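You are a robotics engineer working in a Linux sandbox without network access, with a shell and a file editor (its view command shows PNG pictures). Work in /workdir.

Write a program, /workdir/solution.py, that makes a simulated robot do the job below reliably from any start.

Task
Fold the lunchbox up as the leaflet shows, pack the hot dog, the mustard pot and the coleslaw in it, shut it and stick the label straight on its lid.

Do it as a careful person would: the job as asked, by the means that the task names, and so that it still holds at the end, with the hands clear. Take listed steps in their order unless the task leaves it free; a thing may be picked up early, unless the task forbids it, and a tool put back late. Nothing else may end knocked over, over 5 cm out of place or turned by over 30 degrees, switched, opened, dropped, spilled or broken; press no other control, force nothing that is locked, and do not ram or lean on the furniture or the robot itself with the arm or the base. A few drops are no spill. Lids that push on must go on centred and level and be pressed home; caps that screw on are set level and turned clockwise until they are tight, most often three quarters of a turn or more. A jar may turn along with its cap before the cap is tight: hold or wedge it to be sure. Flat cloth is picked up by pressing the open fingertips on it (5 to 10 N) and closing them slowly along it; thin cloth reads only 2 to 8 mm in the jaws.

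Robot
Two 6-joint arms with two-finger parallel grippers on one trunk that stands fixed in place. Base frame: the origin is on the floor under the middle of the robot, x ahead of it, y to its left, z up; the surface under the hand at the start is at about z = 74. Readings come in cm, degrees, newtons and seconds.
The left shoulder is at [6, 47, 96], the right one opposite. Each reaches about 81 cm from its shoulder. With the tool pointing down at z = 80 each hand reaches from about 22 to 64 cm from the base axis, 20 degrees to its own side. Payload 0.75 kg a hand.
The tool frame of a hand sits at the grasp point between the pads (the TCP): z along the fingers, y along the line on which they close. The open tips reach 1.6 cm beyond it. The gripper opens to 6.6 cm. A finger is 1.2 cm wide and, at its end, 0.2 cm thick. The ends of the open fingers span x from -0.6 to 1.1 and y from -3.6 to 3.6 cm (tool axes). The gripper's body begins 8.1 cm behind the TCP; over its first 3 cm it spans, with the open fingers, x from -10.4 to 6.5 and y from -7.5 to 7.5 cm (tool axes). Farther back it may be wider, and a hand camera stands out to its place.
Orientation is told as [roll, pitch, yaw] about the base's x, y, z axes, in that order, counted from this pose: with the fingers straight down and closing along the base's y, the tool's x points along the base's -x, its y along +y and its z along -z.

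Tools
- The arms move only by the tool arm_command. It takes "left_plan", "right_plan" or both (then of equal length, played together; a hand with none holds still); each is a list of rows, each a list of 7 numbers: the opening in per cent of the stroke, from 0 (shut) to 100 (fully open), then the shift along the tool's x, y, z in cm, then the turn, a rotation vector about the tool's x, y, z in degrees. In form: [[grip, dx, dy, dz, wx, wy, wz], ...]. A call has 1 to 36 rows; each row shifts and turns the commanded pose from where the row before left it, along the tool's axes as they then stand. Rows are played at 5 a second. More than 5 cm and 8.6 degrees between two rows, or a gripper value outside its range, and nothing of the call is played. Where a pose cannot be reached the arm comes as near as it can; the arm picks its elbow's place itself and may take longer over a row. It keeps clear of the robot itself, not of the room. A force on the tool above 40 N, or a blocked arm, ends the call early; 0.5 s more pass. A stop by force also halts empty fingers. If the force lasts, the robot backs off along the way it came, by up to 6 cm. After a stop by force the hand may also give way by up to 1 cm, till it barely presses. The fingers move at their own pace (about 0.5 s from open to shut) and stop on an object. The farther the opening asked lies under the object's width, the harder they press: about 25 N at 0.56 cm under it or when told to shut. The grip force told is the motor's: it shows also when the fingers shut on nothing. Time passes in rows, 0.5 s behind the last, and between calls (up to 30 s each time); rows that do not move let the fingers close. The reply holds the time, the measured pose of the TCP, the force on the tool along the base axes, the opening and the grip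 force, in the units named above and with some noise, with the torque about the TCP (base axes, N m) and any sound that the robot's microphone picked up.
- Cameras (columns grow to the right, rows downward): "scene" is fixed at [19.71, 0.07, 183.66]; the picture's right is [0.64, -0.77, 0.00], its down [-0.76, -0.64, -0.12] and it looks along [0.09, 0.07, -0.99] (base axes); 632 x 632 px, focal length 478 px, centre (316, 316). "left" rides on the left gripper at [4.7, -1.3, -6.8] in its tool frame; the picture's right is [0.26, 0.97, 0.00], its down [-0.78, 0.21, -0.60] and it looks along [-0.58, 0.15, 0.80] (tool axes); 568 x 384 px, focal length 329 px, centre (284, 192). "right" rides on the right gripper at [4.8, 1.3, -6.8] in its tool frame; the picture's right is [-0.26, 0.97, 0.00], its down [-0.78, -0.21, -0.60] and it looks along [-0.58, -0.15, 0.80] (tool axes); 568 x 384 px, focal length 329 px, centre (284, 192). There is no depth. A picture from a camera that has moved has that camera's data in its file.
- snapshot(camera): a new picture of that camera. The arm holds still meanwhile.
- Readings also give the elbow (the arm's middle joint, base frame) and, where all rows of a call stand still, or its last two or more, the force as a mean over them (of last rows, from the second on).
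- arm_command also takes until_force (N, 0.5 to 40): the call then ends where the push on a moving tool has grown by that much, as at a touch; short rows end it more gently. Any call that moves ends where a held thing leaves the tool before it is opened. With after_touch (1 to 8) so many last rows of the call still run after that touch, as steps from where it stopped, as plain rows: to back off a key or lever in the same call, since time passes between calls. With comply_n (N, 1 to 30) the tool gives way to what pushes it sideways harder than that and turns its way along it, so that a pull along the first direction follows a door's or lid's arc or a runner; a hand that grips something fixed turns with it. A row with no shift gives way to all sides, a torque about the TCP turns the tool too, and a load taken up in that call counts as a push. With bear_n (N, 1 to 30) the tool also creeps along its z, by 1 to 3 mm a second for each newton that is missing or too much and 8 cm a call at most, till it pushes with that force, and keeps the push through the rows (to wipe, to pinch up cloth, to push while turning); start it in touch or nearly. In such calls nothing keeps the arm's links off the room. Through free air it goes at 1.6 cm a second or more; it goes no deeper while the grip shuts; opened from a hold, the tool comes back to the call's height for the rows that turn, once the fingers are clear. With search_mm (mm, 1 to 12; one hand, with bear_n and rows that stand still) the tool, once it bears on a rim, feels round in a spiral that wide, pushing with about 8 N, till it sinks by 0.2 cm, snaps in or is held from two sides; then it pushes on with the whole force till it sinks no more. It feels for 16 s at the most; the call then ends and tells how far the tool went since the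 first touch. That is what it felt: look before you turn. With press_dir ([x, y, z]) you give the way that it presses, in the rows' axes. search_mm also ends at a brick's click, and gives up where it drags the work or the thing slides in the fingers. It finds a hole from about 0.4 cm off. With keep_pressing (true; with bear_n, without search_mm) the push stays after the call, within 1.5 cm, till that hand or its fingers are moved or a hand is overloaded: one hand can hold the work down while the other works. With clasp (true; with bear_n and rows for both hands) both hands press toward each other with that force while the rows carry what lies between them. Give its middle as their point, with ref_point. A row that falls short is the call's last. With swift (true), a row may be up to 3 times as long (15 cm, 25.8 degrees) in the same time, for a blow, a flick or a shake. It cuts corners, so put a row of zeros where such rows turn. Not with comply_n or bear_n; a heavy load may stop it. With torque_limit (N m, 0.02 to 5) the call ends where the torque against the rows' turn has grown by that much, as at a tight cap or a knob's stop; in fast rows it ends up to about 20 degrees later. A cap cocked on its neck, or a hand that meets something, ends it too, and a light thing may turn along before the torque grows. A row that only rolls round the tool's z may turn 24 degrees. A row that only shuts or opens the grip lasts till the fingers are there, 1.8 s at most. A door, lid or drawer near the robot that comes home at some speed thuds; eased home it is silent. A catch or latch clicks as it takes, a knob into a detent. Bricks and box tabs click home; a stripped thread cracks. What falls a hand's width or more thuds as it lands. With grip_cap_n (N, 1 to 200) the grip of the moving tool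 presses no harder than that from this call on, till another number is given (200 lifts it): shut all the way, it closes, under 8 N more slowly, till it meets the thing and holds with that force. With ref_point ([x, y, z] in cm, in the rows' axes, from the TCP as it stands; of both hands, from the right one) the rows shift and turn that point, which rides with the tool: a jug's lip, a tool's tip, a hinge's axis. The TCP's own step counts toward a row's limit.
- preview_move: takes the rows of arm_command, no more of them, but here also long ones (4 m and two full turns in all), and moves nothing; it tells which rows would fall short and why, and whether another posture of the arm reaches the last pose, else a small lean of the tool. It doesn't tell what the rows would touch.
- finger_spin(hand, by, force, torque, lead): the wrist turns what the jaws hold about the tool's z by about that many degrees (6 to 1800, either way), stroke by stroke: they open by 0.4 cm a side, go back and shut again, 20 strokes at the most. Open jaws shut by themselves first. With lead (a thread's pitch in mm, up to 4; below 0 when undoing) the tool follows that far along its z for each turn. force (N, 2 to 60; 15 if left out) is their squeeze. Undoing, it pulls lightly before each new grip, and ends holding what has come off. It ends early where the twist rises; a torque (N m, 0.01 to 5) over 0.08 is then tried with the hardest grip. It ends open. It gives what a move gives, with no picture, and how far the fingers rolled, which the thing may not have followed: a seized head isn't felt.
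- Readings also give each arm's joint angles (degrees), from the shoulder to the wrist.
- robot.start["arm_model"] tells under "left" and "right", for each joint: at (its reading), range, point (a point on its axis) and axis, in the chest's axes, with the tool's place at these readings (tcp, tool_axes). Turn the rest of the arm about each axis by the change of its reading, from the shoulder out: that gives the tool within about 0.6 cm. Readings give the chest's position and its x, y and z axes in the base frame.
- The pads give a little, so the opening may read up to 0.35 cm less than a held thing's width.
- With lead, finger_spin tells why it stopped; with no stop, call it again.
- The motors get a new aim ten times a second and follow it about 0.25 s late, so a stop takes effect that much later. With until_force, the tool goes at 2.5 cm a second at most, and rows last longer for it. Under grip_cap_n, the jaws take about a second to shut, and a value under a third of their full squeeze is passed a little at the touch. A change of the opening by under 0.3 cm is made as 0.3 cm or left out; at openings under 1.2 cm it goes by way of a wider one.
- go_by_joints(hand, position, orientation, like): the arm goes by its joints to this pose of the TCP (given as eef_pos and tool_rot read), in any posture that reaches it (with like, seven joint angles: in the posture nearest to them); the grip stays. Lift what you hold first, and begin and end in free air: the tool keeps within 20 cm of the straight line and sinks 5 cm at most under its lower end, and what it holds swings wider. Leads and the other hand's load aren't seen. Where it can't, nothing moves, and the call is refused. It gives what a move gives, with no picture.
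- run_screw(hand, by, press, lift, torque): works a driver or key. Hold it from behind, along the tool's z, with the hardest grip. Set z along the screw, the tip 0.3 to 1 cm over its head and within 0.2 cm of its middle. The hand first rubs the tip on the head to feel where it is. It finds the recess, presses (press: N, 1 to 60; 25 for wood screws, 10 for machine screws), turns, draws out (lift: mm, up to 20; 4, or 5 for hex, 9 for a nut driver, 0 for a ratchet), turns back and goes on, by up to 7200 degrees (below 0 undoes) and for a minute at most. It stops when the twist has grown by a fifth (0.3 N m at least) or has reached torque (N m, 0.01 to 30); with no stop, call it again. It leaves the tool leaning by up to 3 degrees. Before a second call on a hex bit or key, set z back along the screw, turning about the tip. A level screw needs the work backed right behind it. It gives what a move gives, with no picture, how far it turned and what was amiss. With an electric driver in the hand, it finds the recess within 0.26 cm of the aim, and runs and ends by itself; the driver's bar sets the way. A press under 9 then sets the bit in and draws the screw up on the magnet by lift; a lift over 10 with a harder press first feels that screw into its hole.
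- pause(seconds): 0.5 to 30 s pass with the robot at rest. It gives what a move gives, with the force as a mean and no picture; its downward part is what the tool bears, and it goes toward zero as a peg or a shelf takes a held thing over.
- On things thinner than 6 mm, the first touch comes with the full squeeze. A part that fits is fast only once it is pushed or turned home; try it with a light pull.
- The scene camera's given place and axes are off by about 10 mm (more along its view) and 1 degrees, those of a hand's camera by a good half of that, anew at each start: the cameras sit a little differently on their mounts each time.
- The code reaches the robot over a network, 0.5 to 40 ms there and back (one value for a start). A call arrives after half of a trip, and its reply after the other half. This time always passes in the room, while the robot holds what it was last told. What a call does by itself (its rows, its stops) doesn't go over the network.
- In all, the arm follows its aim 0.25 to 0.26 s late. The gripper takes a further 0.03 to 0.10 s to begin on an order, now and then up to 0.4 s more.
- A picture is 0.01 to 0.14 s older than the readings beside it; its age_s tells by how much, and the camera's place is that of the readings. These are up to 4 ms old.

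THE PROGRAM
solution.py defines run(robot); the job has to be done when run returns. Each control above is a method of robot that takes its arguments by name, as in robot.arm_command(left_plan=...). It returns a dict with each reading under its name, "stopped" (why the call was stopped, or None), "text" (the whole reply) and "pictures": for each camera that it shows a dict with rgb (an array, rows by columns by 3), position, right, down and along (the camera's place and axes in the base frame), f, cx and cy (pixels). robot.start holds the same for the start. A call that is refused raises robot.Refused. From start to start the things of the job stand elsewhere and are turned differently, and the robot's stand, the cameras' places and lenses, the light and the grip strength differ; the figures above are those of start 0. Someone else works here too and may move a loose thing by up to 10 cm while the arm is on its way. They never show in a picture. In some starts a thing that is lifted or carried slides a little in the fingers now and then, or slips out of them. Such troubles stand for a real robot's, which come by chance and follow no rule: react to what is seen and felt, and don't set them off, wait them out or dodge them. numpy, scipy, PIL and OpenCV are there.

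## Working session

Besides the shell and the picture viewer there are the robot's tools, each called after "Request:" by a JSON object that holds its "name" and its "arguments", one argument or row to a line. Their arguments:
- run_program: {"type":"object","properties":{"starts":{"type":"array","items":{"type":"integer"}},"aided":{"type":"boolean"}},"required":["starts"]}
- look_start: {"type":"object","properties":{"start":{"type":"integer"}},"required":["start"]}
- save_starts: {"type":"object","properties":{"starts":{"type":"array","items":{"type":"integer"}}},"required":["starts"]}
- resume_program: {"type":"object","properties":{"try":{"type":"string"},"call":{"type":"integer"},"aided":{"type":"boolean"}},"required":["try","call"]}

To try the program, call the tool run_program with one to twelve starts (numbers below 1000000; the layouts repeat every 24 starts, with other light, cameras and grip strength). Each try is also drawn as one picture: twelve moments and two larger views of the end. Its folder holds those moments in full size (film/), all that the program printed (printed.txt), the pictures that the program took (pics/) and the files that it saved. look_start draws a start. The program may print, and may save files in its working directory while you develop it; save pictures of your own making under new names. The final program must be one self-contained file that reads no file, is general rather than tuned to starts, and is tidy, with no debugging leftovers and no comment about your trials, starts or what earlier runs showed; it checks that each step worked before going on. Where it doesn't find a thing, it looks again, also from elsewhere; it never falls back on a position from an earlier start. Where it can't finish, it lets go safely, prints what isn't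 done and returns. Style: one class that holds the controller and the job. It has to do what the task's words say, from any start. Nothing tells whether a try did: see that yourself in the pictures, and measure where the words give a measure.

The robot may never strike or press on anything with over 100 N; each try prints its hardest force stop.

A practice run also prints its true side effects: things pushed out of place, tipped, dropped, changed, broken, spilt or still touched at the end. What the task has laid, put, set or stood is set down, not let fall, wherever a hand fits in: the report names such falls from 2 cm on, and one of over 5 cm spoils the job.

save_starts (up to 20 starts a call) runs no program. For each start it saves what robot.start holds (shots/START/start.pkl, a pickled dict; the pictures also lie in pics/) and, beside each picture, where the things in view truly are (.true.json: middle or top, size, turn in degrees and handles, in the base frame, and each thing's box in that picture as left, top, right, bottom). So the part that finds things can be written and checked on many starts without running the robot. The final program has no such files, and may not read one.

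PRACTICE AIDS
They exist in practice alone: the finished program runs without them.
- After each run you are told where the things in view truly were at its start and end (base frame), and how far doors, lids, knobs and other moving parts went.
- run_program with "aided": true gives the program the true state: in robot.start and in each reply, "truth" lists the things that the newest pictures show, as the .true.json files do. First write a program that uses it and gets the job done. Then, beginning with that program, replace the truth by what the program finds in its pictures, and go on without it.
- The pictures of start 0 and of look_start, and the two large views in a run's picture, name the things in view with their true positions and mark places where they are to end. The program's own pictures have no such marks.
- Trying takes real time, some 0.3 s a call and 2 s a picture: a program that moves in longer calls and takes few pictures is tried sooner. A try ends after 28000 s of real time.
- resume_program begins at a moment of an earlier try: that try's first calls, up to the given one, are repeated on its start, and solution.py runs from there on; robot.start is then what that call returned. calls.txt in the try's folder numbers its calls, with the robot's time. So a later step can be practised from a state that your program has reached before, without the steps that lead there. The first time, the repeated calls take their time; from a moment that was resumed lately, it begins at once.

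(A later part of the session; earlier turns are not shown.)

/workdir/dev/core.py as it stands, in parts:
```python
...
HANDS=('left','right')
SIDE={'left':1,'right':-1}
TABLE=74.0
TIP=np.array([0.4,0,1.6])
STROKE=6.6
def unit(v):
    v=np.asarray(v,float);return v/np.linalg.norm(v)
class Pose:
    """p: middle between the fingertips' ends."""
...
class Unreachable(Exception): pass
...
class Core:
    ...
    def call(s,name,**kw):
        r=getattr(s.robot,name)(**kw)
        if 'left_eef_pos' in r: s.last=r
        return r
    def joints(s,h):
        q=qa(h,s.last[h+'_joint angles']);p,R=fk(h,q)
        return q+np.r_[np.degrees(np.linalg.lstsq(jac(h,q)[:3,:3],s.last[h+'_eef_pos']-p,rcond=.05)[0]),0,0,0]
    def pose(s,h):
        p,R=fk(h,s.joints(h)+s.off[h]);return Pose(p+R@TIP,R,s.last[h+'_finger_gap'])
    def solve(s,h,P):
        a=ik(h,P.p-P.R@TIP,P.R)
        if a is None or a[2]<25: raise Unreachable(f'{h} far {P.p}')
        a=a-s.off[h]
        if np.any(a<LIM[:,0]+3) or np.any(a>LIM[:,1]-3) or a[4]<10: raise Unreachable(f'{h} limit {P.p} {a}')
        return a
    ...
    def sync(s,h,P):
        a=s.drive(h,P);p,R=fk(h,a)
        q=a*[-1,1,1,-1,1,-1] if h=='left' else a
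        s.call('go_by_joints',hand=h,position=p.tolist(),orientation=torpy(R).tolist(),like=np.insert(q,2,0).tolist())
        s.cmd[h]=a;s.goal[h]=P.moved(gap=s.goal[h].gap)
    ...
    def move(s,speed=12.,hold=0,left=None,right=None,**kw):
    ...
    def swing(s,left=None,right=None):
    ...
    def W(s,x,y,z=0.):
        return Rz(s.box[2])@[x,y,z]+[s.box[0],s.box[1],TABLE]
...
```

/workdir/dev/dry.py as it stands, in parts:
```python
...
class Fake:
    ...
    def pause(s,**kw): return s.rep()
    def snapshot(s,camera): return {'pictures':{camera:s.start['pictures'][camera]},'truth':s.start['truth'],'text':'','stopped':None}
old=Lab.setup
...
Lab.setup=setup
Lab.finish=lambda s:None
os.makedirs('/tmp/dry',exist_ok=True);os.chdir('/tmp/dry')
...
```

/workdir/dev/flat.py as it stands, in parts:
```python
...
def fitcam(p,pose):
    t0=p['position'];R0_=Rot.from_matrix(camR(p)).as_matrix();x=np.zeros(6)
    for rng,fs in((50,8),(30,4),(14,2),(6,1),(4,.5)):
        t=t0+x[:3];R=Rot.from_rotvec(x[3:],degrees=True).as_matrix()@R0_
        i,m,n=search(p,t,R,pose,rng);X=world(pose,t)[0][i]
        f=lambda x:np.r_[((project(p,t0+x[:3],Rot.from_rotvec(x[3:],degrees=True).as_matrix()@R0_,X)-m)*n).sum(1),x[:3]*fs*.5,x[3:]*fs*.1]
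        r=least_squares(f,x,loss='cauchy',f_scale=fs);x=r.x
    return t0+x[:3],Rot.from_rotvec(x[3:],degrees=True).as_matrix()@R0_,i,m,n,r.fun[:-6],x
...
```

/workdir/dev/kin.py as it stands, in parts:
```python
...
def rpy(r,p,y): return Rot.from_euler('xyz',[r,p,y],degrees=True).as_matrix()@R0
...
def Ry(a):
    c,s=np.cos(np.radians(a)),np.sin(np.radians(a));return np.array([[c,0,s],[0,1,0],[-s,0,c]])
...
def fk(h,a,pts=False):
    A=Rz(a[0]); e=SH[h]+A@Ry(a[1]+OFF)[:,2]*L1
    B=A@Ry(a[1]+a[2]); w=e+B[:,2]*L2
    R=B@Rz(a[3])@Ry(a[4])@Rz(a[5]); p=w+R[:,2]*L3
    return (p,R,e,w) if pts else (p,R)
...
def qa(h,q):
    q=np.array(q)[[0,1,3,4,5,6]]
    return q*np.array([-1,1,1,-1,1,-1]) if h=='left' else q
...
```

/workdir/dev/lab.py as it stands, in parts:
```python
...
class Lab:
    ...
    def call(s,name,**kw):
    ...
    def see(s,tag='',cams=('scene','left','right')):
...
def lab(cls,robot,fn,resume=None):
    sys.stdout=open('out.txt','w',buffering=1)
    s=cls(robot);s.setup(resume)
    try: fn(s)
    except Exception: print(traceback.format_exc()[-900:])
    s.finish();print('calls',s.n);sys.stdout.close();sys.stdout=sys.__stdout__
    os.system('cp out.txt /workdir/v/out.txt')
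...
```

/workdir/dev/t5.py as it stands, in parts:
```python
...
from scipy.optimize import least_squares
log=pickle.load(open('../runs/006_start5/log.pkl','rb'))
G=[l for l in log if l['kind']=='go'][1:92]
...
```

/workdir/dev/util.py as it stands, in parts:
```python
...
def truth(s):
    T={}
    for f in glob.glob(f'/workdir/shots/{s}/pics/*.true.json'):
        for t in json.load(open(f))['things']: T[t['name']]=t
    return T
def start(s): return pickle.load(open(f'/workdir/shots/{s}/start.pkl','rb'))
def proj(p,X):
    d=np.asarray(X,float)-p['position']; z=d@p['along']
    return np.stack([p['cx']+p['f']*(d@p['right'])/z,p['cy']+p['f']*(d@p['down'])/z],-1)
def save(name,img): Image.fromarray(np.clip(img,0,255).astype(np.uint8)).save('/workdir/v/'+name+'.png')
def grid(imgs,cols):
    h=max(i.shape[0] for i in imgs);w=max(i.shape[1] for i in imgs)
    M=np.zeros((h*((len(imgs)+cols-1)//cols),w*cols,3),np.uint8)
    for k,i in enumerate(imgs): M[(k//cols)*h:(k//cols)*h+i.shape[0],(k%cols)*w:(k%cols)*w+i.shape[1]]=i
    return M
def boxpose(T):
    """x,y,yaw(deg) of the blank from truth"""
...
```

```bash
cat /workdir/v/out.txt
```

```text
[3] 6.2 L [28.   6.5 76. ] e[-0.09  0.14 -0.  ] F[-0.  0.  4.] g0.00 R [ 30.5 -19.7  76.7] e[ 0.04 -0.07 -0.  ] F[3. 1. 4.] g2.96
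[4] 7.5 L [28.   6.5 74.9] e[-0.15  0.13 -0.05] F[ 1. -3. -3.] g0.00 R [ 30.9 -19.7  76.7] e[0.46 0.02 1.44] F[-2. -2.  1.] g2.96
   !! stops so far: 1, the hardest at 51 N
   !! stopped in row 5 (right hand): the force on the tool passed its limit at 51 N (the readings are from after the stop); the commanded pose is now the measured one
Traceback (most recent call last):
  File "/workdir/dev/lab.py", line 55, in lab
    try: fn(s)
         ~~^^^
  File "solution.py", line 10, in exp
    s.move(left=Pose(s.W(0,3,z+.3),Rl),right=Pose(s.W(0,-24.6,z),Rr,3,-1),speed=3,hold=2)
    ~~~~~~^^^^^^^^^^^^^^^^^^^^^^^^^^^^^^^^^^^^^^^^^^^^^^^^^^^^^^^^^^^^^^^^^^^^^^^^^^^^^^^
  File "/workdir/dev/core.py", line 78, in move
    s.play(tracks,**kw)
    ~~~~~~^^^^^^^^^^^^^
  File "/workdir/dev/core.py", line 68, in play
    if r['stopped'] or 'out of reach' in r['text']: raise RuntimeError(r['stopped'] or 'reach')
                                                    ^^^^^^^^^^^^^^^^^^^^^^^^^^^^^^^^^^^^^^^^^^^
RuntimeError: stopped in row 5 (right hand): the force on the tool passed its limit at 51 N (the readings are from after the stop); the commanded pose is now the measured one

calls 4
```

View /workdir/v/see.png

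```text
The path /workdir/v/see.png does not exist. Please provide a valid path.
```

```bash
cd /workdir/dev && cat > geo.py <<'EOF'
from core import *
from scipy.spatial import ConvexHull
import itertools
def cub(x,y,z): return np.array(list(itertools.product(x,y,z)),float)
def hand_parts(h,gap):
    """convex parts in tool frame (TCP origin)"""
    o={}
    f=np.vstack([cub((-.1,.9),(0,.2),(1.6,)),cub((-1.9,2.4),(.3,2.7),(-4.3,)),cub((-2.8,2.6),(0,4.0),(-7.3,)),cub((-2.8,2.0),(0,4.2),(-8.5,))])
    for k in(1,-1): o['f%+d'%k]=(f+[0,gap/2,0])*[1,k,1]
    o['rail']=cub((-3.2,2.6),(-7.5,7.5),(-8.3,-11.5))
    o['motor']=cub((-3.2,3.2),(-4,4),(-11.5,-15.5))
    o['wrist']=cub((-2.5,2.5),(-2.5,2.5),(-15.5,-22))
    o['d405']=cub((-2.1,2.1),(-2.1,2.1),(-1.5,1.3))@Ry(25).T+[-8.0,0,-11.0]
    o['neck']=cub((-6.5,-3),(-1.3,1.3),(-11.5,-13.5))
    o['cam']=cub((4.2,6.5),(-1.1-1.4*SIDE[h],1.1-1.4*SIDE[h]),(-6.5,-9.5))
    return o
def hand_world(h,P):
    t=P.p-P.R@TIP
    return {k:v@P.R.T+t for k,v in hand_parts(h,max(P.gap,0)).items()}
def edges(V):
    H=ConvexHull(V);E={}
    for s,e in zip(H.simplices,H.equations):
        for a,b in itertools.combinations(sorted(s),2): E.setdefault((a,b),[]).append(e[:3])
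    return [k for k,v in E.items() if v[0]@v[1]<.999]
EOF
cat > t6.py <<'EOF'
from util import *
from geo import *
ims=[]
def draw(p,h,P,w,sh=(0,0)):
    c=proj(p,P.p-P.R[:,2]*9);w=int(p['f']*13/((P.p-P.R[:,2]*9-p['position'])@p['along']));k=460/(2*w)
    im=cv2.resize(cv2.getRectSubPix((255*(p['rgb']/255.)**.55).astype(np.uint8),(2*w,2*w),tuple(map(float,c))),(460,460),interpolation=cv2.INTER_CUBIC)
    for n,V in hand_world(h,P).items():
        u=((proj(p,V)-c+w)*k+sh).astype(int)
        for a,b in edges(V): cv2.line(im,tuple(u[a]),tuple(u[b]),(0,255,0) if n[0]=='f' else (255,255,0) if n in('rail','d405') else (255,0,0),1)
    ims.append(im)
for s in(1,22,8,15):
    d=start(s)
    draw(d['pictures']['scene'],'left',Pose(d['left_eef_pos']+rpy(*d['left_tool_rot'])@TIP,rpy(*d['left_tool_rot']),6.6),100)
log=pickle.load(open('../runs/006_start5/log.pkl','rb'))
import flat
for i in (-9,-7,-5,-3):
    i=[k for k,l in enumerate(log) if l['kind']=='snap' and l['cam']=='left'][{-9:0,-7:4,-5:5,-3:8}[i]];l=log[i]
    p=l['pic'];t,R,*_=flat.fitcam(p,boxpose(truth(5)));p=dict(p,position=t,right=R[:,0],down=R[:,1],along=R[:,2])
    q,Rr=fk('right',qa('right',l['rep']['right_joint angles'])+[-0.53,-0.15,0.09,1.92,-0.35,1.63])
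    draw(p,'right',Pose(q+Rr@TIP,Rr,l['rep']['right_finger_gap']),100)
save('a',grid(ims,4))
EOF
python3 t6.py
```

```text
(no output)
```

View /workdir/v/a.png

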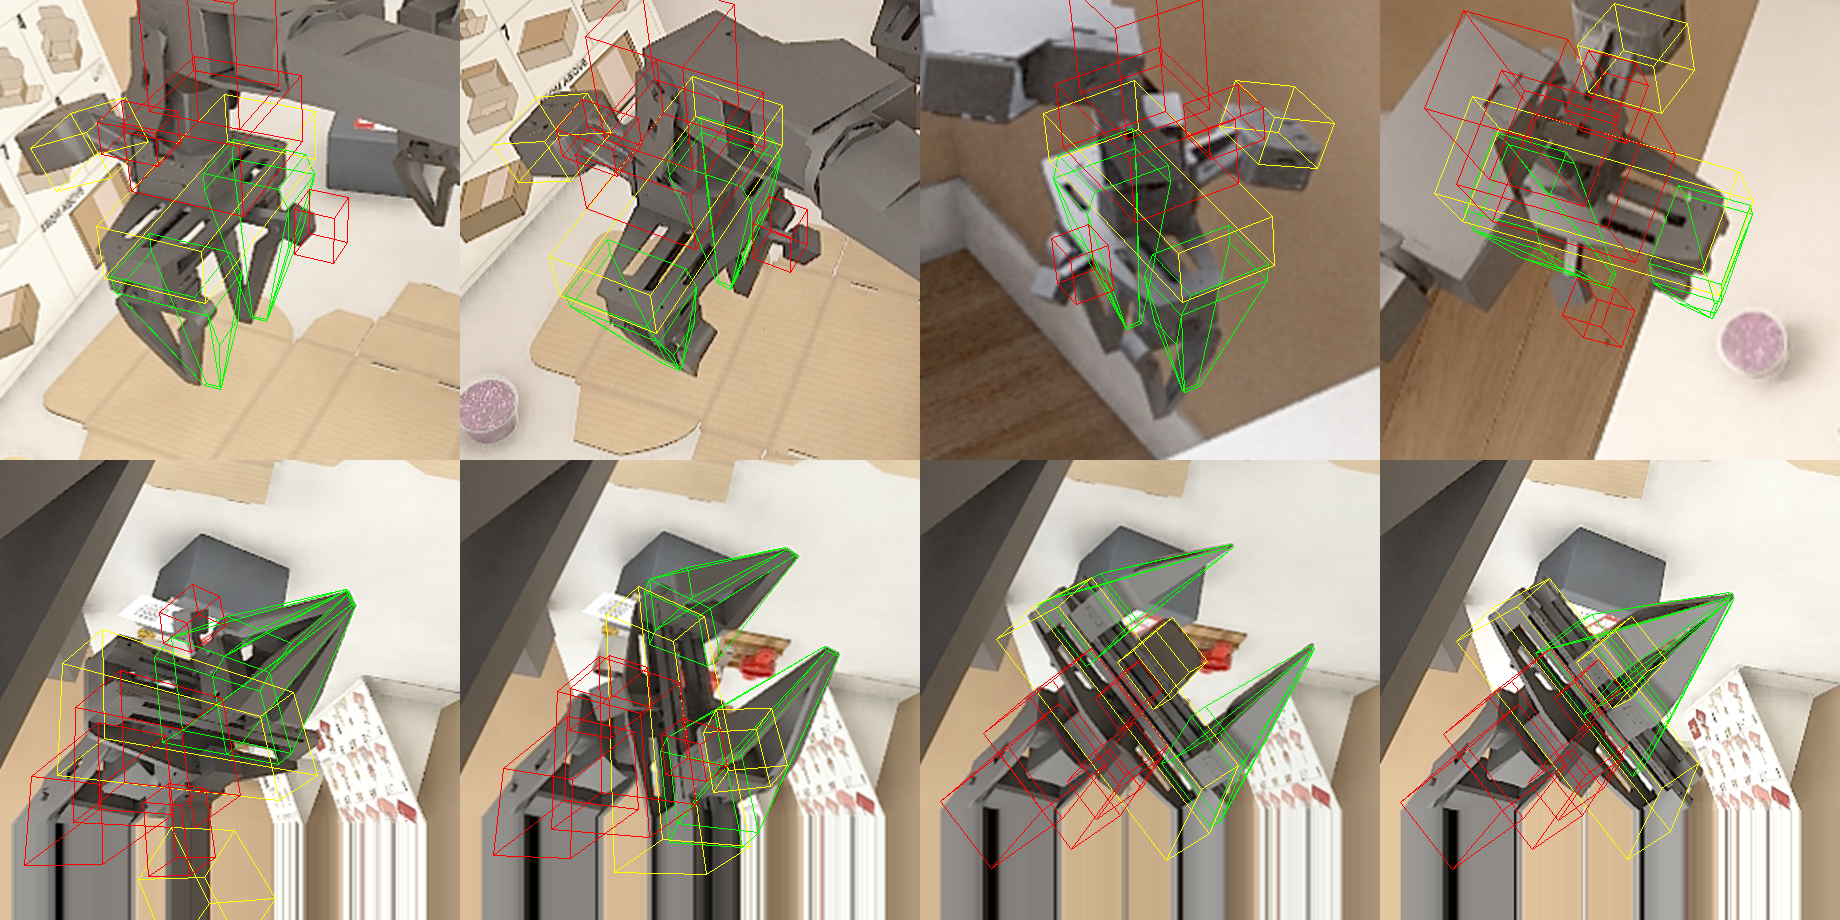

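```bash
cd /workdir/dev && cat >> geo.py <<'EOF'

from scipy.optimize import nnls
def hull_dist(A,B):
    D=(A[:,None]-B[None]).reshape(-1,3)
    w,_=nnls(np.vstack([D.T,np.full(len(D),100.)]),[0,0,0,100.],maxiter=2000);return np.linalg.norm(w@D)
def mir(P): return [(x,-y) for x,y in P][::-1]
def sym(P): return P+mir(P)
PANELS={'base':(None,None,None,sym([(6.4,10.32),(-6.4,10.32)])),
 'F':('base',(-6.4,0),(0,1),sym([(-6.4,10),(-12.7,10)])),
 'B':('base',(6.4,0),(0,-1),sym([(12.7,10),(6.4,10)])),
 'Lid':('B',(12.7,0),(0,-1),sym([(25.2,9.2),(12.7,9.2)])),
 'T':('Lid',(25.2,0),(0,-1),sym([(30.9,6.5),(30.25,8.05),(28.7,8.7),(25.2,8.7)]))}
for k,sg in(('l',1),('r',-1)):
    m=(lambda P:P) if sg>0 else mir
    PANELS[k+'FE']=('F',(0,10*sg),(sg,0),m([(-6.7,10),(-6.9,15.9),(-11,15.9),(-12.3,13.4),(-12.5,10)]))
    PANELS[k+'BE']=('B',(0,10*sg),(sg,0),m([(12.5,10),(12.3,13.4),(11,15.9),(6.9,15.9),(6.7,10)]))
    PANELS[k+'O']=('base',(0,10.32*sg),(sg,0),m([(6.5,10.32),(6.5,16.62),(-6.5,16.62),(-6.5,10.32)]))
    PANELS[k+'T']=(k+'O',(0,16.62*sg),(sg,0),m([(6.2,16.62),(6.2,17.32),(-6.2,17.32),(-6.2,16.62)]))
    PANELS[k+'I']=(k+'T',(0,17.32*sg),(sg,0),m([(6.15,17.32),(5.85,23.4),(-5.85,23.4),(-6.15,17.32)]))
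    PANELS[k+'W']=('Lid',(0,9.2*sg),(sg,0),m([(24.5,9.2),(22.7,14.55),(18.6,14.55),(16.27,13.35),(13.96,11.34),(13,9.2)]))
def frames(box,ang):
    F={'base':(Rz(box[2]),np.array([box[0],box[1],TABLE+.15]))}
    for n,(par,pv,ax,_) in PANELS.items():
        if par:
            R,t=F[par];Q=Rot.from_rotvec(np.r_[ax,0]*ang.get(n,0.),degrees=True).as_matrix();pv=np.r_[pv,0]
            F[n]=(R@Q,t+R@(pv-Q@pv))
    return F
def box_world(box,ang):
    return {n:np.array([[x,y,z] for z in(-.13,.13) for x,y in PANELS[n][3]])@R.T+t for n,(R,t) in frames(box,ang).items()}
def room(T):
    o={'plate':cub((-20,18),(-66,66),(81,83.5)),'leaflet':np.vstack([cub((63,75),(-16,28),(74,)),cub((74,75),(-16,28),(100,))])}
    for n in('hot dog','mustard pot','coleslaw','label'):
        if n in T:
            t=T[n];o[n]=cub(*[(-a/2-.01,a/2+.01) for a in t['size']])@Rz(t['yaw']).T+t['centre']
    t=T['label'];o['feeder']=cub((-6,6),(-3.3,8.5),(-7.5,0))@Rz(t['yaw']).T+t['centre']
    return o
def nearest(A,B,lim=3):
    o=[]
    for a,U in A.items():
        for b,V in B.items():
            if np.all(U.min(0)-V.max(0)<lim) and np.all(V.min(0)-U.max(0)<lim):
                d=hull_dist(U,V)
                if d<lim:o.append((round(float(d),1),a,b))
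    return sorted(o)
def render(groups,az,el,c,size=44,n=440):
    import cv2
    V=Rz(az)@Ry(el);f=V[:,0];r=-V[:,1];d=-V[:,2];im=np.full((n,n,3),235,np.uint8);Z=np.full((n,n),1e9);yy,xx=np.mgrid[:n,:n]
    for G,col in groups:
        for name,P in G.items():
            Q=(P-c)@np.c_[r,d,f];Q[:,:2]=Q[:,:2]*n/size+n/2;H=ConvexHull(P)
            for sx,e in zip(H.simplices,H.equations):
                if e[:3]@f>-1e-3: continue
                m=cv2.fillConvexPoly(np.zeros((n,n),np.uint8),np.round(Q[sx,:2]).astype(np.int32),1)>0
                k=np.linalg.lstsq(np.c_[Q[sx,:2],np.ones(3)],Q[sx,2],rcond=None)[0];z=np.clip(k[0]*xx+k[1]*yy+k[2],Q[sx,2].min(),Q[sx,2].max());m&=z<Z
                Z[m]=z[m];im[m]=np.array(col)*(.65+.35*e[:3]@unit([-.5,.3,.8]))
    im[(abs(np.gradient(np.minimum(Z,99))[0])>.6)|(abs(np.gradient(np.minimum(Z,99))[1])>.6)]=40
    return im
EOF
cat > vis.py <<'EOF'
import cv2
from geo import *
from scipy.optimize import least_squares
from scipy.ndimage import map_coordinates, minimum_filter1d
OUTLINE=[[(30.9,0),(30.9,6.5),(30.6,7.63),(29.82,8.42),(28.7,8.7),(25.3,8.7)],[(24.5,9.3),(22.7,14.55),(18.6,14.55),(17.4,14.0),(16.27,13.35),(15.07,12.39),(13.96,11.34),(13.4,10.35)],
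 [(12.5,10.4),(12.3,13.4),(11.0,15.9),(6.9,15.9)],[(6.15,17.3),(5.85,23.4),(4.6,23.4)],[(2.2,23.4),(-2.2,23.4)],[(-4.6,23.4),(-5.85,23.4),(-6.15,17.3)],
 [(-6.9,15.9),(-11,15.9),(-12.3,13.4),(-12.5,10.2)],[(-12.7,9.9),(-12.7,1.3)]]
def outline_samples():
    P=[];N=[]
    for line in OUTLINE:
        for a,b in zip(np.array(line),np.array(line[1:])):
            t=unit(b-a);k=max(1,int(np.linalg.norm(b-a)/.5))
            for u in (np.arange(k)+.5)/k:
                for sg in(1,-1): P.append((a+(b-a)*u)*[1,sg]);N.append([t[1],-t[0]*sg])
    return np.array(P),np.array(N)
OP,ON=outline_samples()
def rv(v): return Rot.from_rotvec(v,degrees=True).as_matrix()
class View:
    def __init__(s,pic,name):
        s.name=name;s.rgb=np.asarray(pic['rgb']);s.f=s.f0=pic['f'];s.c=np.array([pic['cx'],pic['cy']])-.5
        s.t=s.t0=np.array(pic['position'],float);s.R=s.R0=Rot.from_matrix(np.stack([pic['right'],pic['down'],pic['along']],1)).as_matrix()
        f=cv2.GaussianBlur(s.rgb.astype(np.float32),(0,0),.7);t=f.sum(2)+10
        s.soft=f;s.warm=(f[...,0]-f[...,2])/t;s.light=t/3
    def project(s,X,t=None,R=None,f=None):
        d=(X-(s.t if t is None else t))@(s.R if R is None else R);return d[...,:2]/np.maximum(d[...,2:],.5)*(f or s.f)+s.c
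    def ground(s,u,z):
        u=np.asarray(u,float);d=np.concatenate([(u-s.c)/s.f,np.ones(u.shape[:-1]+(1,))],-1)@s.R.T
        return s.t+d*(z-s.t[2])/d[...,2:]
    def sample(s,img,u,fill=0):
        u=np.clip(u,-9,9999).astype(np.float32);return cv2.remap(img,u[...,0],u[...,1],cv2.INTER_LINEAR,borderValue=fill)
GX,GY=np.arange(-15,95,.5),np.arange(-65,85,.5)
def plan_grid(z): return np.stack([*np.meshgrid(GX,GY,indexing='ij'),np.full((len(GX),len(GY)),z)],-1)
def card_map(v):
    """+1 where the table plane shows card, -1 where bare table, 0 unknown"""
    G=plan_grid(TABLE+.2);u=v.project(G);w=v.sample(v.warm,u);l=v.sample(v.light,u)
    zone=(G[...,0]>19)&(G[...,0]<62)&(G[...,1]<48)&(G[...,1]>-45)&(l>90)
    if zone.sum()<200: return None
    top=np.percentile(l[zone],97);white=np.median(w[zone&(l>=.93*top)]);v.white=white
    card=(w>white+.065)&(l>.45*top);bare=(w<white+.045)&(l>.65*top)
    return (card.astype(np.float32)-bare)*(G[...,0]<72)*(G[...,0]>8)
_stamps={}
def stamp(yaw):
    if yaw not in _stamps:
        m=np.zeros((145,145),np.uint8)
        for p in PANELS.values(): cv2.fillPoly(m,[np.round((np.array(p[3])@Rz(yaw)[:2,:2].T*2+72)[:,::-1]*8).astype(np.int32)],1,shift=3)
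        k=cv2.getStructuringElement(cv2.MORPH_ELLIPSE,(11,11))
        _stamps[yaw]=2.*m-cv2.dilate(m,k)-.7*cv2.erode(m,k)
    return _stamps[yaw].astype(np.float32)
def match_blank(M,near=None,reach=6,yaws=None):
    best=(-1e9,None)
    for yaw in yaws:
        S=cv2.filter2D(M,-1,stamp(yaw),borderType=cv2.BORDER_CONSTANT)
        if near is not None: S[np.hypot(GX[:,None]-near[0],GY[None]-near[1])>reach]=-1e9
        i,j=np.unravel_index(S.argmax(),S.shape)
        if S[i,j]>best[0]: best=(S[i,j],np.array([GX[i],GY[j],yaw],float))
    return best
def blank_points(pose,t):
    A=Rz(pose[2])[:2,:2];P=OP@A.T+pose[:2];N=ON@A.T
    z=np.where(((t[:2]-P)*N).sum(1)>0,TABLE,TABLE+.3)
    return np.c_[P,z],np.c_[N,z*0]
def blank_edges(v,t,R,pose,rng):
    X,N=blank_points(pose,t);u=v.project(X,t,R);T=v.project(X+.1*np.c_[-N[:,1],N[:,0],N[:,2]],t,R)-u;n=np.c_[T[:,1],-T[:,0]];n/=np.linalg.norm(n,axis=1)[:,None]+1e-9
    n*=np.sign((n*(v.project(X+.1*N,t,R)-u)).sum(1))[:,None]
    ss=np.arange(-rng-5,rng+5.1,.5);q=u[:,None]+n[:,None]*ss[:,None]
    Cc=v.sample(v.warm,q);B=v.sample(v.light,q)
    g=(Cc[:,:-8]-Cc[:,8:])[:,6:-6];g2=(Cc[:,:-4]-Cc[:,4:])[:,8:-8]
    okk=(minimum_filter1d(B,21,axis=1)[:,10:-10]>50)&(B[:,20:]>B[:,:-20]*.85)&(B[:,:-20]>80)
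    sc=(g+g2)*okk;k=np.clip(sc.argmax(1),1,sc.shape[1]-2);i=np.arange(len(k))
    good=(g[i,k]>.045)&okk[i,k-1]&okk[i,k+1]&((X-t)@R[:,2]>3)
    a0,a1,a2=sc[i,k-1],sc[i,k],sc[i,k+1];d=ss[10:-10][k]+.5*np.clip(.5*(a0-a2)/np.minimum(a0-2*a1+a2,-1e-6),-1,1)
    return np.where(good)[0],(u+n*d[:,None])[good],n[good]
def trace_blank(v,guess,reach=6,turn=9):
    """Finds the blank's outline in one view; stores matches and the apparent pose."""
    M=card_map(v)
    if M is None: return False
    y0=3*round(guess[2]/3);_,pose=match_blank(M,guess,reach,range(y0-turn,y0+turn+1,3));x=np.zeros(6)
    px=v.f/np.linalg.norm(v.t-[*pose[:2],TABLE]);mid=np.r_[pose[:2],TABLE]
    cam=lambda x:(mid+rv(x[3:])@(v.t-mid)+x[:3],rv(x[3:])@v.R)
    for rng,fs in((round(1.8*px),.4*px),(round(px),.2*px),(5,1),(3,.5)):
        i,m,n=blank_edges(v,*cam(x),pose,rng)
        if len(i)<30: return False
        X=blank_points(pose,v.t)[0][i]
        r=least_squares(lambda x:np.r_[((v.project(X,*cam(x))-m)*n).sum(1),x[:3]*fs*.2,x[3:]*fs*.15],x,loss='cauchy',f_scale=fs);x=r.x
    k=abs(r.fun[:-6])<1;v.match=(i[k],m[k],n[k]);v.apparent=pose;v.traced=cam(x)
    return k.sum()>=50 and k.mean()>.65
EOF
cat > t7.py <<'EOF'
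from util import *
from vis import *
import time
for s in range(24):
    d=start(s);tp=boxpose(truth(s));t=time.time()
    V=[View(p,n) for n,p in d['pictures'].items()];Ms=[card_map(v) for v in V]
    sc,p=match_blank(Ms[0],(32,8),32,range(-60,61,4))
    r=trace_blank(V[0],p)
    print(s,round(sc),p-tp,r,len(V[0].match[0]),round(time.time()-t,1),d['pictures']['left']['f'],d['pictures']['right']['f'],end=' | ' if s%2==0 else '\n')
for s in(5,7,16):
    log=pickle.load(open(f'../runs/005_start{s}/log.pkl','rb'));pose=boxpose(truth(s));o=[]
    for l in log:
        if l['kind']=='snap':
            v=View(l['pic'],l['cam']);o.append(len(v.match[0]) if trace_blank(v,pose) else -1)
    print(o)
EOF
python3 t7.py
```

```text
0 2447 [ 0.94 -0.12  1.09] True 132 0.2 329.2 329.2 | 1 3333 [ 1.07  0.37 -0.93] True 205 0.2 329.2 329.2
2 2475 [ 0.57  0.42 -1.52] True 153 0.2 329.2 329.2 | 3 2482 [4.67 1.77 1.59] True 154 0.2 329.2 329.2
4 2165 [ 0.66  1.62 -1.46] True 132 0.2 329.2 329.2 | 5 2947 [ 0.1  -0.89 -0.99] True 161 0.2 329.2 329.2
6 3231 [ 0.61  0.59 -0.55] True 189 0.2 329.2 329.2 | 7 2546 [-0.2  -6.49 -2.39] True 154 0.2 329.2 329.2
8 2550 [-2.56 -1.26 -0.6 ] True 163 0.2 329.2 329.2 | 9 2192 [ 0.86 -1.8   0.59] True 134 0.2 329.2 329.2
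10 2382 [-0.23  0.31  0.26] True 139 0.2 329.2 329.2 | 11 2070 [ 1.28  1.65 -1.35] True 89 0.2 329.2 329.2
12 2255 [2.28 1.72 1.69] True 126 0.2 329.2 329.2 | 13 2462 [1.01 3.22 1.69] True 137 0.2 329.2 329.2
14 2125 [-1.18  1.67  1.31] True 115 0.2 329.2 329.2 | 15 3103 [1.2  1.29 1.82] True 188 0.2 329.2 329.2
16 2017 [-4.57  0.8  -1.4 ] True 118 0.2 329.2 329.2 | 17 3356 [ 0.93 -3.11  0.88] True 194 0.2 329.2 329.2
18 2176 [ 0.36 -0.92 -1.58] True 139 0.1 329.2 329.2 | 19 2391 [1.   0.02 0.84] True 91 0.2 329.2 329.2
20 2998 [0.46 1.75 1.71] True 179 0.2 329.2 329.2 | 21 2400 [0.96 0.04 0.99] True 171 0.2 329.2 329.2
22 2166 [-1.6   0.69  0.95] True 117 0.2 329.2 329.2 | 23 1814 [ 1.56  2.12 -1.57] True 104 0.2 329.2 329.2
[233, 148, 79, 82, 158, 90, 62, 69, 117, 101, 173, 50, 76, 105, 78, 68, -1, 125, 128, 108, 121, 117, 116, 68, 127, 138, 97, 78, 110, 128, 124, 128, 141]
[177, 121, 122, 118, 111, 131, 79, 79, 126, 80, 106, 104, 123, 141, 136, 101, 93, 148, 108, 121, 124, 127, 198, 131, 131, 124, 123, 130, 193, 175, 133, 132, 153]
[155, 128, 106, 131, 68, 107, 120, 129, 100, 97, 139, 90, 91, 103, 101, 104, 110, 156, 112, 90, 89, 132, 151, 152, 106, 125, 156, 140, 91, 78, 188, 131, 127]
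```

```bash
cd /workdir/dev && cat > cal.py <<'EOF'
from vis import *
CAMPOS={h:np.array([4.75,-1.27*SIDE[h],-6.81]) for h in HANDS}
class Cal(Core):
    def __init__(s,robot):
        super().__init__(robot)
        s.mount={h:np.zeros(7) for h in HANDS};s.scene=None
    def look(s,name):
        v=View(s.call('snapshot',camera=name)['pictures'][name],name)
        if name in HANDS:
            v.a=s.joints(name);p,R=fk(name,v.a);v.mt=R.T@(v.t0-p);v.mR=R.T@v.R0
        s.place(v);return v
    def camera(s,v,off,mount):
        p,R=fk(v.name,v.a+off);return p+R@(v.mt+mount[:3]),R@rv(mount[3:6])@v.mR,v.f0*(1+mount[6]/100)
    def place(s,v):
        if v.name in HANDS: v.t,v.R,v.f=s.camera(v,s.off[v.name],s.mount[v.name])
        elif s.scene: v.t,v.R=s.scene
    def viewpoint(s,h,target,az,tilt,roll,height,gap=STROKE):
        """mirror-symmetric angles, given for the right hand"""
        sg=-SIDE[h];R=aim(az*sg,tilt,roll*sg);d=R@unit([-.45,.11*SIDE[h],.89]);c=R@(CAMPOS[h]-TIP)
        p=np.asarray(target)-d*(target[2]-TABLE-height-c[2])/d[2]-c
        p[0]=np.clip(p[0],24,52);home=np.array([34,24*SIDE[h],p[2]])
        for t in np.linspace(0,1,21):
            P=Pose(p+(home-p)*t,R,gap)
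            try:
                if s.solve(h,P)[2]>40: return P
            except Unreachable: pass
        raise Unreachable('view')
    def park(s,h): return Pose([30,44*SIDE[h],98],aim(-25*SIDE[h],10),STROKE)
    def calibrate(s):
        v=View(s.robot.start['pictures']['scene'],'scene')
        _,s.box=match_blank(card_map(v),(32,8),32,range(-60,61,4))
        s.sync('left',s.park('left'))
        views=[]
        for h in('right','left'):
            for k,(az,tilt,roll,height) in enumerate([(60,5,0,24),(50,30,-85,17),(100,15,-25,13),(75,-8,20,13),(100,30,95,17),(45,15,60,22)]):
                P=s.viewpoint(h,s.W(9,3*SIDE[h]),az,tilt,roll,height)
                if k==0 and h=='right': s.sync(h,P)
                else: s.swing(**{h:P})
                v=s.look(h);good=trace_blank(v,s.box,10 if k==0 else 6);print(h,k,good,len(v.match[0]),v.apparent)
                if good:
                    views.append(v)
                    if len(views)==1: s.box=v.apparent
            s.swing(**{h:s.park(h)})
        s.fit_arms(views)
        v=s.look('scene')
        if trace_blank(v,s.box,10):
            A=Rz(s.box[2]-v.apparent[2]);t,R=v.traced;s.scene=(A@(t-[*v.apparent[:2],0])+[*s.box[:2],0],A@R)
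        return views
    def fit_arms(s,views):
        sig=np.r_[np.tile([.7,.5,.6,2.5,1.5,2.5,.5,.5,.5,.5,.5,.3,.4],2)];X=[blank_points(s.box,v.t)[0][v.match[0]] for v in views];b0=s.box.copy()
        def f(x):
            o=[x[:26]/sig];A=Rz(x[28]);c=np.r_[b0[:2],0]
            for v,P in zip(views,X):
                y=x[:13] if v.name=='left' else x[13:26]
                o.append(((v.project((P-c)@A.T+c+[x[26],x[27],0],*s.camera(v,y[:6],y[6:]))-v.match[1])*v.match[2]).sum(1)*.4)
            return np.concatenate(o)
        r=least_squares(f,np.zeros(29));x=r.x
        s.box=b0+x[26:];s.off={'left':x[:6],'right':x[13:19]};s.mount={'left':x[6:13],'right':x[19:26]}
        for v in views: s.place(v)
        print('CAL rms',np.std(r.fun[26:])/.4,s.box,x[:13],x[13:26])
EOF
cat >> lab.py <<'EOF'
from cal import *
class Dev(Lab,Cal):
    ang={}
    def play(s,tracks,**kw):
        if getattr(s,'dry',0) or 1:
            n=max(map(len,tracks.values()));worst={};Rm=room(s.T)
            for i in list(range(0,n,3))+[n-1]:
                H={h:hand_world(h,tracks[h][min(i,len(tracks[h])-1)] if h in tracks else s.goal[h]) for h in HANDS}
                for h in tracks:
                    for d,a,b in nearest(H[h],Rm,1): worst[h,a,b]=min(d,worst.get((h,a,b),9))
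                    for a,V in H[h].items():
                        if a[0]!='f' and V[:,2].min()<TABLE+1: worst[h,a,'table']=min(round(V[:,2].min()-TABLE,1),worst.get((h,a,'table'),9))
                for d,a,b in nearest(H['left'],H['right'],1.5): worst['L-R',a,b]=min(d,worst.get(('L-R',a,b),9))
            if worst: print(f'  CLEAR[{s.n+1}]',' '.join(f"{'/'.join(k)}={v}" for k,v in worst.items()))
        super().play(tracks,**kw)
    def draw(s,ang=None,views=((0,25),(-90,20),(0,89))):
        G=[(box_world(s.box,ang or s.ang),(215,170,110)),(hand_world('left',s.goal['left']),(110,130,200)),(hand_world('right',s.goal['right']),(110,190,130)),(room(s.T),(170,150,170))]
        s.shots+=[render(G,az,el,s.W(3,0,6),52,384) for az,el in views]
EOF
sed -i 's/^Lab.finish=lambda s:None//' dry.py
cd .. && cat > solution.py <<'EOF'
import sys; sys.path.insert(0,'/workdir/dev')
from lab import *
def exp(s):
    if not getattr(s,'dry',0): s.calibrate()
    else: s.box=boxpose(truth(6));s.sync('left',s.park('left'));s.sync('right',s.park('right'))
    print(boxpose(truth(6)))
    Rl=aim(-70,10);Rr=s.A(100,20,90)
    s.swing(left=Pose(s.W(0,0,10),Rl),right=Pose(s.W(0,-24.6,10),Rr,3,-1))
    s.move(left=Pose(s.W(0,0,2),Rl),right=Pose(s.W(0,-24.6,2),Rr,3,-1))
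    for z in (.6,.3,0,-.3):
        s.move(left=Pose(s.W(0,0,z+.2),Rl),right=Pose(s.W(0,-24.6,z),Rr,3,-1),speed=3,hold=2)
    s.move(right=Pose(s.W(0,-24.6,-.15),Rr,3,-1),speed=3)
    for y in(23.8,23.4,23.1,22.8):
        s.move(right=Pose(s.W(0,-y,-.15),Rr,3,-1),speed=2)
    s.see('pushed')
    s.move(right=Pose(s.W(0,-22.7,1.5),Rr,3,-1),speed=2)
    s.see('lifted')
def run(robot): lab(Dev,robot,exp)
EOF
python3 dev/dry.py 6
```

```text
dry ok, 16 s, calls 20
```

Request:
{"name": "run_program", "arguments": {
  "starts": [6],
  "aided": true
}}

```text
start 6: the program ran to its end; ended at 63 s after 46 calls; force stops 0; side effects: lunch box is still touched; lunch box right inner is still touched; picture: runs/010_start6/film.png
truly, at the start (base frame, cm): lunchbox middle [30.9, 14.9, 74.2], turned -94.0 degrees; hot dog middle [38.7, 40.9, 76.0], turned -126.0 degrees; lunchbox inside top [31.3, 14.9, 74.3], turned -94.0 degrees; mustard pot middle [52.1, 29.2, 75.5], turned 105.0 degrees; coleslaw middle [53.6, 40.9, 75.7], turned 58.0 degrees; label middle [33.7, -33.0, 81.5], turned -98.0 degrees; lunchbox right outer wall middle [30.1, 1.4, 74.2], turned to 0.0 degrees (shut 90.0, open 0.0); lunchbox right wall top middle [29.9, -2.0, 74.2], turned to -0.0 degrees (shut 90.0, open 0.0); lunchbox right front ear middle [20.7, 2.7, 74.2], turned to -0.0 degrees (shut 90.0, open 0.0); lunchbox right inner wall middle [29.7, -5.5, 74.2], turned to -0.0 degrees (shut 90.0, open 0.0); lunchbox right back ear middle [39.5, 1.5, 74.1], turned to 0.0 degrees (shut 90.0, open 0.0); lunchbox front wall middle [21.4, 15.5, 74.2], turned to -0.0 degrees (shut 90.0, open 0.0); lunchbox back wall middle [40.4, 14.3, 74.2], turned to 0.0 degrees (shut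 90.0, open 0.0); lunchbox right lid wing middle [49.2, 2.2, 74.2], turned to 0.0 degrees (shut 90.0, open 0.0); lunchbox lid middle [49.8, 13.8, 74.2], turned to -0.0 degrees (shut 90.0, open 0.0); lunchbox left inner wall middle [32.1, 35.3, 74.2], turned to -0.0 degrees (shut 90.0, open 0.0)
truly, at the end (base frame, cm): lunchbox middle [31.0, 14.9, 74.1], turned -93.0 degrees; hot dog middle [38.7, 40.9, 76.0], turned -126.0 degrees; lunchbox inside top [31.4, 14.8, 74.3], turned -93.0 degrees; mustard pot middle [52.1, 29.2, 75.5], turned 106.0 degrees; coleslaw middle [53.6, 40.9, 75.7], turned 58.0 degrees; label middle [33.7, -33.0, 81.5], turned -98.0 degrees; lunchbox right inner wall middle [29.8, -5.5, 74.8], turned to 2.6 degrees (shut 90.0, open 0.0); lunchbox right wall top middle [30.0, -2.1, 74.4], turned to 2.9 degrees (shut 90.0, open 0.0); lunchbox right outer wall middle [30.2, 1.4, 74.3], turned to 2.0 degrees (shut 90.0, open 0.0); lunchbox front wall middle [21.5, 15.4, 74.2], turned to 0.0 degrees (shut 90.0, open 0.0); lunchbox back wall middle [40.5, 14.3, 74.1], turned to 0.0 degrees (shut 90.0, open 0.0); lunchbox left outer wall middle [31.7, 28.3, 74.1], turned to 0.0 degrees (shut 90.0, open 0.0); lunchbox right front ear middle [20.8, 2.6, 74.2], turned to 0.0 degrees (shut 90.0, open 0.0); lunchbox right back ear middle [39.6, 1.5, 74.1], turned to 0.0 degrees (shut 90.0, open 0.0); lunchbox left front ear middle [22.3, 28.2, 74.2], turned to 0.0 degrees (shut 90.0, open 0.0); lunchbox left back ear middle [41.1, 27.1, 74.1], turned to 0.0 degrees (shut 90.0, open 0.0)
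truly, parts that move: lunchbox right outer wall turns from 90 (shut) to 0 (open) degrees: 0 at the start, 0 to 2 on the way, 2 at the end; lunchbox right wall top turns from 90 (shut) to 0 (open) degrees: -0 at the start, -0 to 2.9 on the way, 2.9 at the end; lunchbox right front ear turns from 90 (shut) to 0 (open) degrees: -0 at the start, -0 to -0 on the way, 0 at the end; lunchbox right inner wall turns from 90 (shut) to 0 (open) degrees: -0 at the start, -0 to 2.6 on the way, 2.6 at the end; lunchbox right back ear turns from 90 (shut) to 0 (open) degrees: 0 at the start, 0 to 0 on the way, 0 at the end; lunchbox front wall turns from 90 (shut) to 0 (open) degrees: -0 at the start, -0 to -0 on the way, 0 at the end; lunchbox back wall turns from 90 (shut) to 0 (open) degrees: 0 at the start, 0 to 0 on the way, 0 at the end; lunchbox right lid wing turns from 90 (shut) to 0 (open) degrees: 0 at the start, 0 to 0 on the way, 0 at the end
```

```bash
cat /workdir/v/out.txt
```

```text
right 0 True 152 [32.5 16.  -6. ]
[4] 6.9 R [40.5 -5.2 90.9] e[ 0.05  0.02 -0.05] F[ 8. 11. -1.] g6.60
right 1 True 178 [31. 19. -6.]
[6] 8.9 R [44.4 -0.3 86.9] e[ 0.06 -0.06 -0.07] F[-15. -16.  -2.] g6.60
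right 2 True 113 [31.5 17.5 -6. ]
[8] 12.9 R [36.  -2.1 86.3] e[ 0.04  0.14 -0.69] F[ 0. -1. -1.] g6.60
right 3 True 105 [32.5 16.  -6. ]
[10] 16.5 R [33.7  4.  91. ] e[ 0.04  0.   -0.04] F[10. 13.  0.] g6.60
right 4 True 136 [32. 15. -6.]
[12] 18.8 R [27.2  7.9 96. ] e[-0.04  0.06  0.01] F[ -7. -20.  -6.] g6.60
right 5 True 153 [32. 15. -6.]
[14] 24.4 R [ 30.1 -43.7  98.2] e[0.07 0.28 0.2 ] F[7. 2. 4.] g6.60
[15] 26.7 L [32.1 29.5 98. ] e[0.22 0.05 0.02] F[-8.  4. -6.] g6.60
left 0 True 149 [30.5 14.  -3. ]
[17] 31.3 L [41.1 35.3 90.9] e[ 0.03 -0.03 -0.09] F[1. 0. 5.] g6.60
left 1 True 177 [30.5 14.5 -3. ]
[19] 33.3 L [45.5 29.  87.1] e[-0.   -0.02  0.07] F[-10.   4.  -1.] g6.60
left 2 True 115 [30.5 14.  -3. ]
[21] 37.3 L [37.7 20.6 87. ] e[ 0.12 -0.02 -0.04] F[-9.  9. -1.] g6.60
left 3 True 108 [31.5 13.5 -3. ]
[23] 40.9 L [34.3 26.1 91.1] e[0.07 0.02 0.09] F[11. -4. -1.] g6.60
left 4 True 135 [31.5 14.5 -3. ]
[25] 43.4 L [26.8 16.5 96.3] e[ 0.07 -0.12  0.26] F[-1.  1. -7.] g6.60
left 5 True 127 [32.5 14.5  0. ]
[27] 46.5 L [30.  44.  98.2] e[0.02 0.   0.21] F[ 8. -2.  2.] g6.60
CAL rms 0.6851500979335984 [30.6  14.81 -3.78] [-0.35  0.18 -0.1  -0.35  0.05  0.99 -0.45  0.46  1.04 -0.36  0.14 -0.    0.06] [-0.37  0.16 -0.02  0.93  0.81 -2.07 -0.09 -0.16  0.68 -0.59  0.15 -0.03 -0.04]
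[30.89 14.91 -3.45]
[29] 50.7 L [30.6 14.7 84.2] e[-0.02 -0.11  0.16] F[-6.  8.  1.] g0.00 R [29.  -8.1 84.6] e[0.15 0.13 0.1 ] F[-6. -8.  2.] g3.00
[30] 52.0 L [30.5 14.9 75.9] e[-0.08  0.07 -0.05] F[ 3. -2.  4.] g0.00 R [28.7 -8.3 76.4] e[-0.16 -0.02 -0.12] F[3. 3. 4.] g3.00
[31] 53.5 L [30.5 14.9 74.7] e[-0.11  0.08 -0.07] F[ 3. -2.  5.] g0.00 R [28.6 -8.3 75. ] e[-0.26 -0.07 -0.19] F[-0.  0.  3.] g3.00
[32] 54.6 L [30.4 14.9 74.3] e[-0.16  0.1  -0.17] F[ 2. -1.  5.] g0.00 R [28.5 -8.4 74.6] e[-0.3  -0.11 -0.21] F[-1. -1.  4.] g3.00
[33] 55.8 L [30.4 14.9 74.2] e[-0.16  0.07  0.03] F[-0.  2.  9.] g0.00 R [28.5 -8.3 74.5] e[-0.34 -0.1  -0.07] F[-4. -6.  9.] g3.04
[34] 56.9 L [30.5 14.9 74.2] e[-0.13  0.05  0.3 ] F[-3.  5. 14.] g0.00 R [28.5 -8.3 74.5] e[-0.33 -0.08  0.22] F[ -6. -11.  16.] g3.07
[35] 57.7 R [28.5 -8.3 74.5] e[-0.32 -0.1   0.07] F[ 4.  6. -6.] g3.00
[36] 58.6 R [28.8 -7.5 74.5] e[-0.08 -0.06  0.08] F[ -8. -12.   8.] g3.05
[37] 59.5 R [28.9 -7.1 74.5] e[-0.01 -0.08  0.08] F[ -8. -12.   6.] g3.04
[38] 60.2 R [28.9 -7.1 74.5] e[ 0.02 -0.31  0.1 ] F[-10. -19.  11.] g3.13
[39] 60.9 R [29.  -7.  74.5] e[ 0.04 -0.54  0.1 ] F[-11. -23.  14.] g3.20
  SEE[42] pushed: ([31.0, 14.9, 74.1], -3.0, 0) F=0 B=0 lFE=0 lBE=0 lO=0 rFE=0 rBE=0 rO=0 rT=-0 rI=-0
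[43] 62.5 R [29.  -7.  75.5] e[ 0.04 -0.62 -0.52] F[-2. -9. -6.] g3.16
  SEE[46] lifted: ([31.0, 14.9, 74.1], -3.0, 0) F=0 B=0 lFE=0 lBE=0 lO=0 rFE=0 rBE=0 rO=2 rT=3 rI=3
calls 46
```

View /workdir/v/see.png

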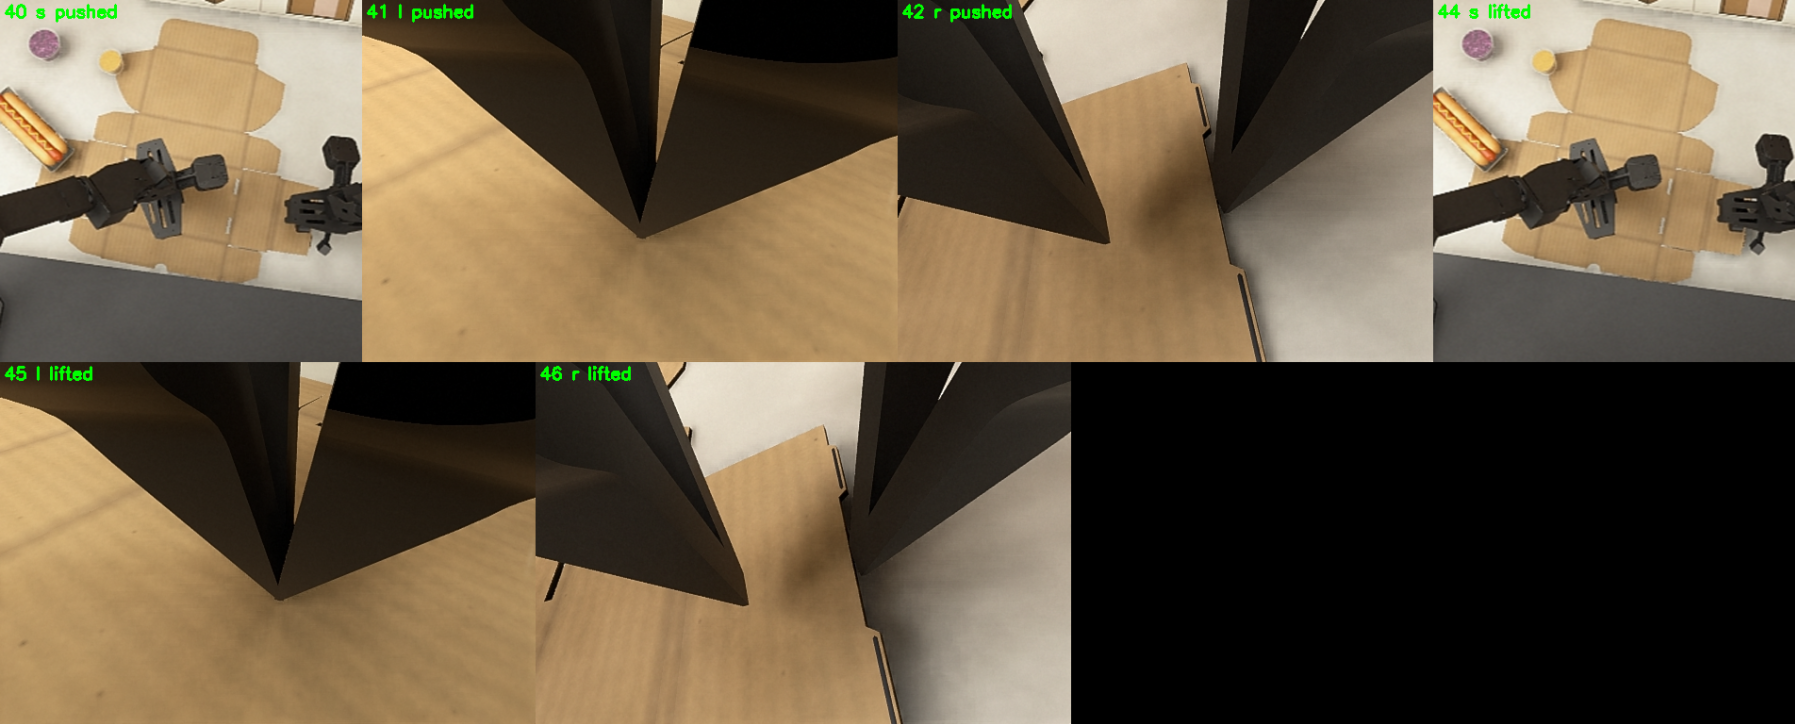

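```bash
cd /workdir && cat > solution.py <<'EOF'
import sys; sys.path.insert(0,'/workdir/dev')
from lab import *
def exp(s):
    Rr=s.A(100,20,90);R2=s.A(100,35,90)
    s.move(right=Pose(s.W(0,-22.3,3),R2,3,-1),speed=2);s.see('3',['right'])
    s.move(right=Pose(s.W(0,-20.5,3.5),R2,3,-1),speed=2);s.see('in',['right','scene'])
    s.move(right=Pose(s.W(0,-18,4),Rr,3,-1),speed=2);s.see('in2',['right','scene'])
    s.move(right=Pose(s.W(0,-15,4.5),s.A(100,0,90),5,-1),speed=2);s.see('in3',['right','scene'])
    s.move(right=[Pose(s.W(0,-21,4.5),Rr,6.6,-1),Pose(s.W(0,-24,6),Rr,6.6,-1),Pose(s.W(0,-24,12),Rr,6.6,-1)],speed=4);s.see('rel',['right','scene'])
    s.call('pause',seconds=10);s.see('10s',['right'])
def run(robot): lab(Dev,robot,exp,('010_start6',46))
EOF
python3 dev/dry.py 6
```

```text
  CLEAR[55] L-R/d405/rail=0.0 L-R/d405/f+1=0.0 L-R/neck/rail=0.0 L-R/neck/f+1=0.9
  CLEAR[58] L-R/d405/f+1=0.0 L-R/d405/rail=0.0 L-R/neck/rail=1.4
dry ok, 12 s, calls 62
```

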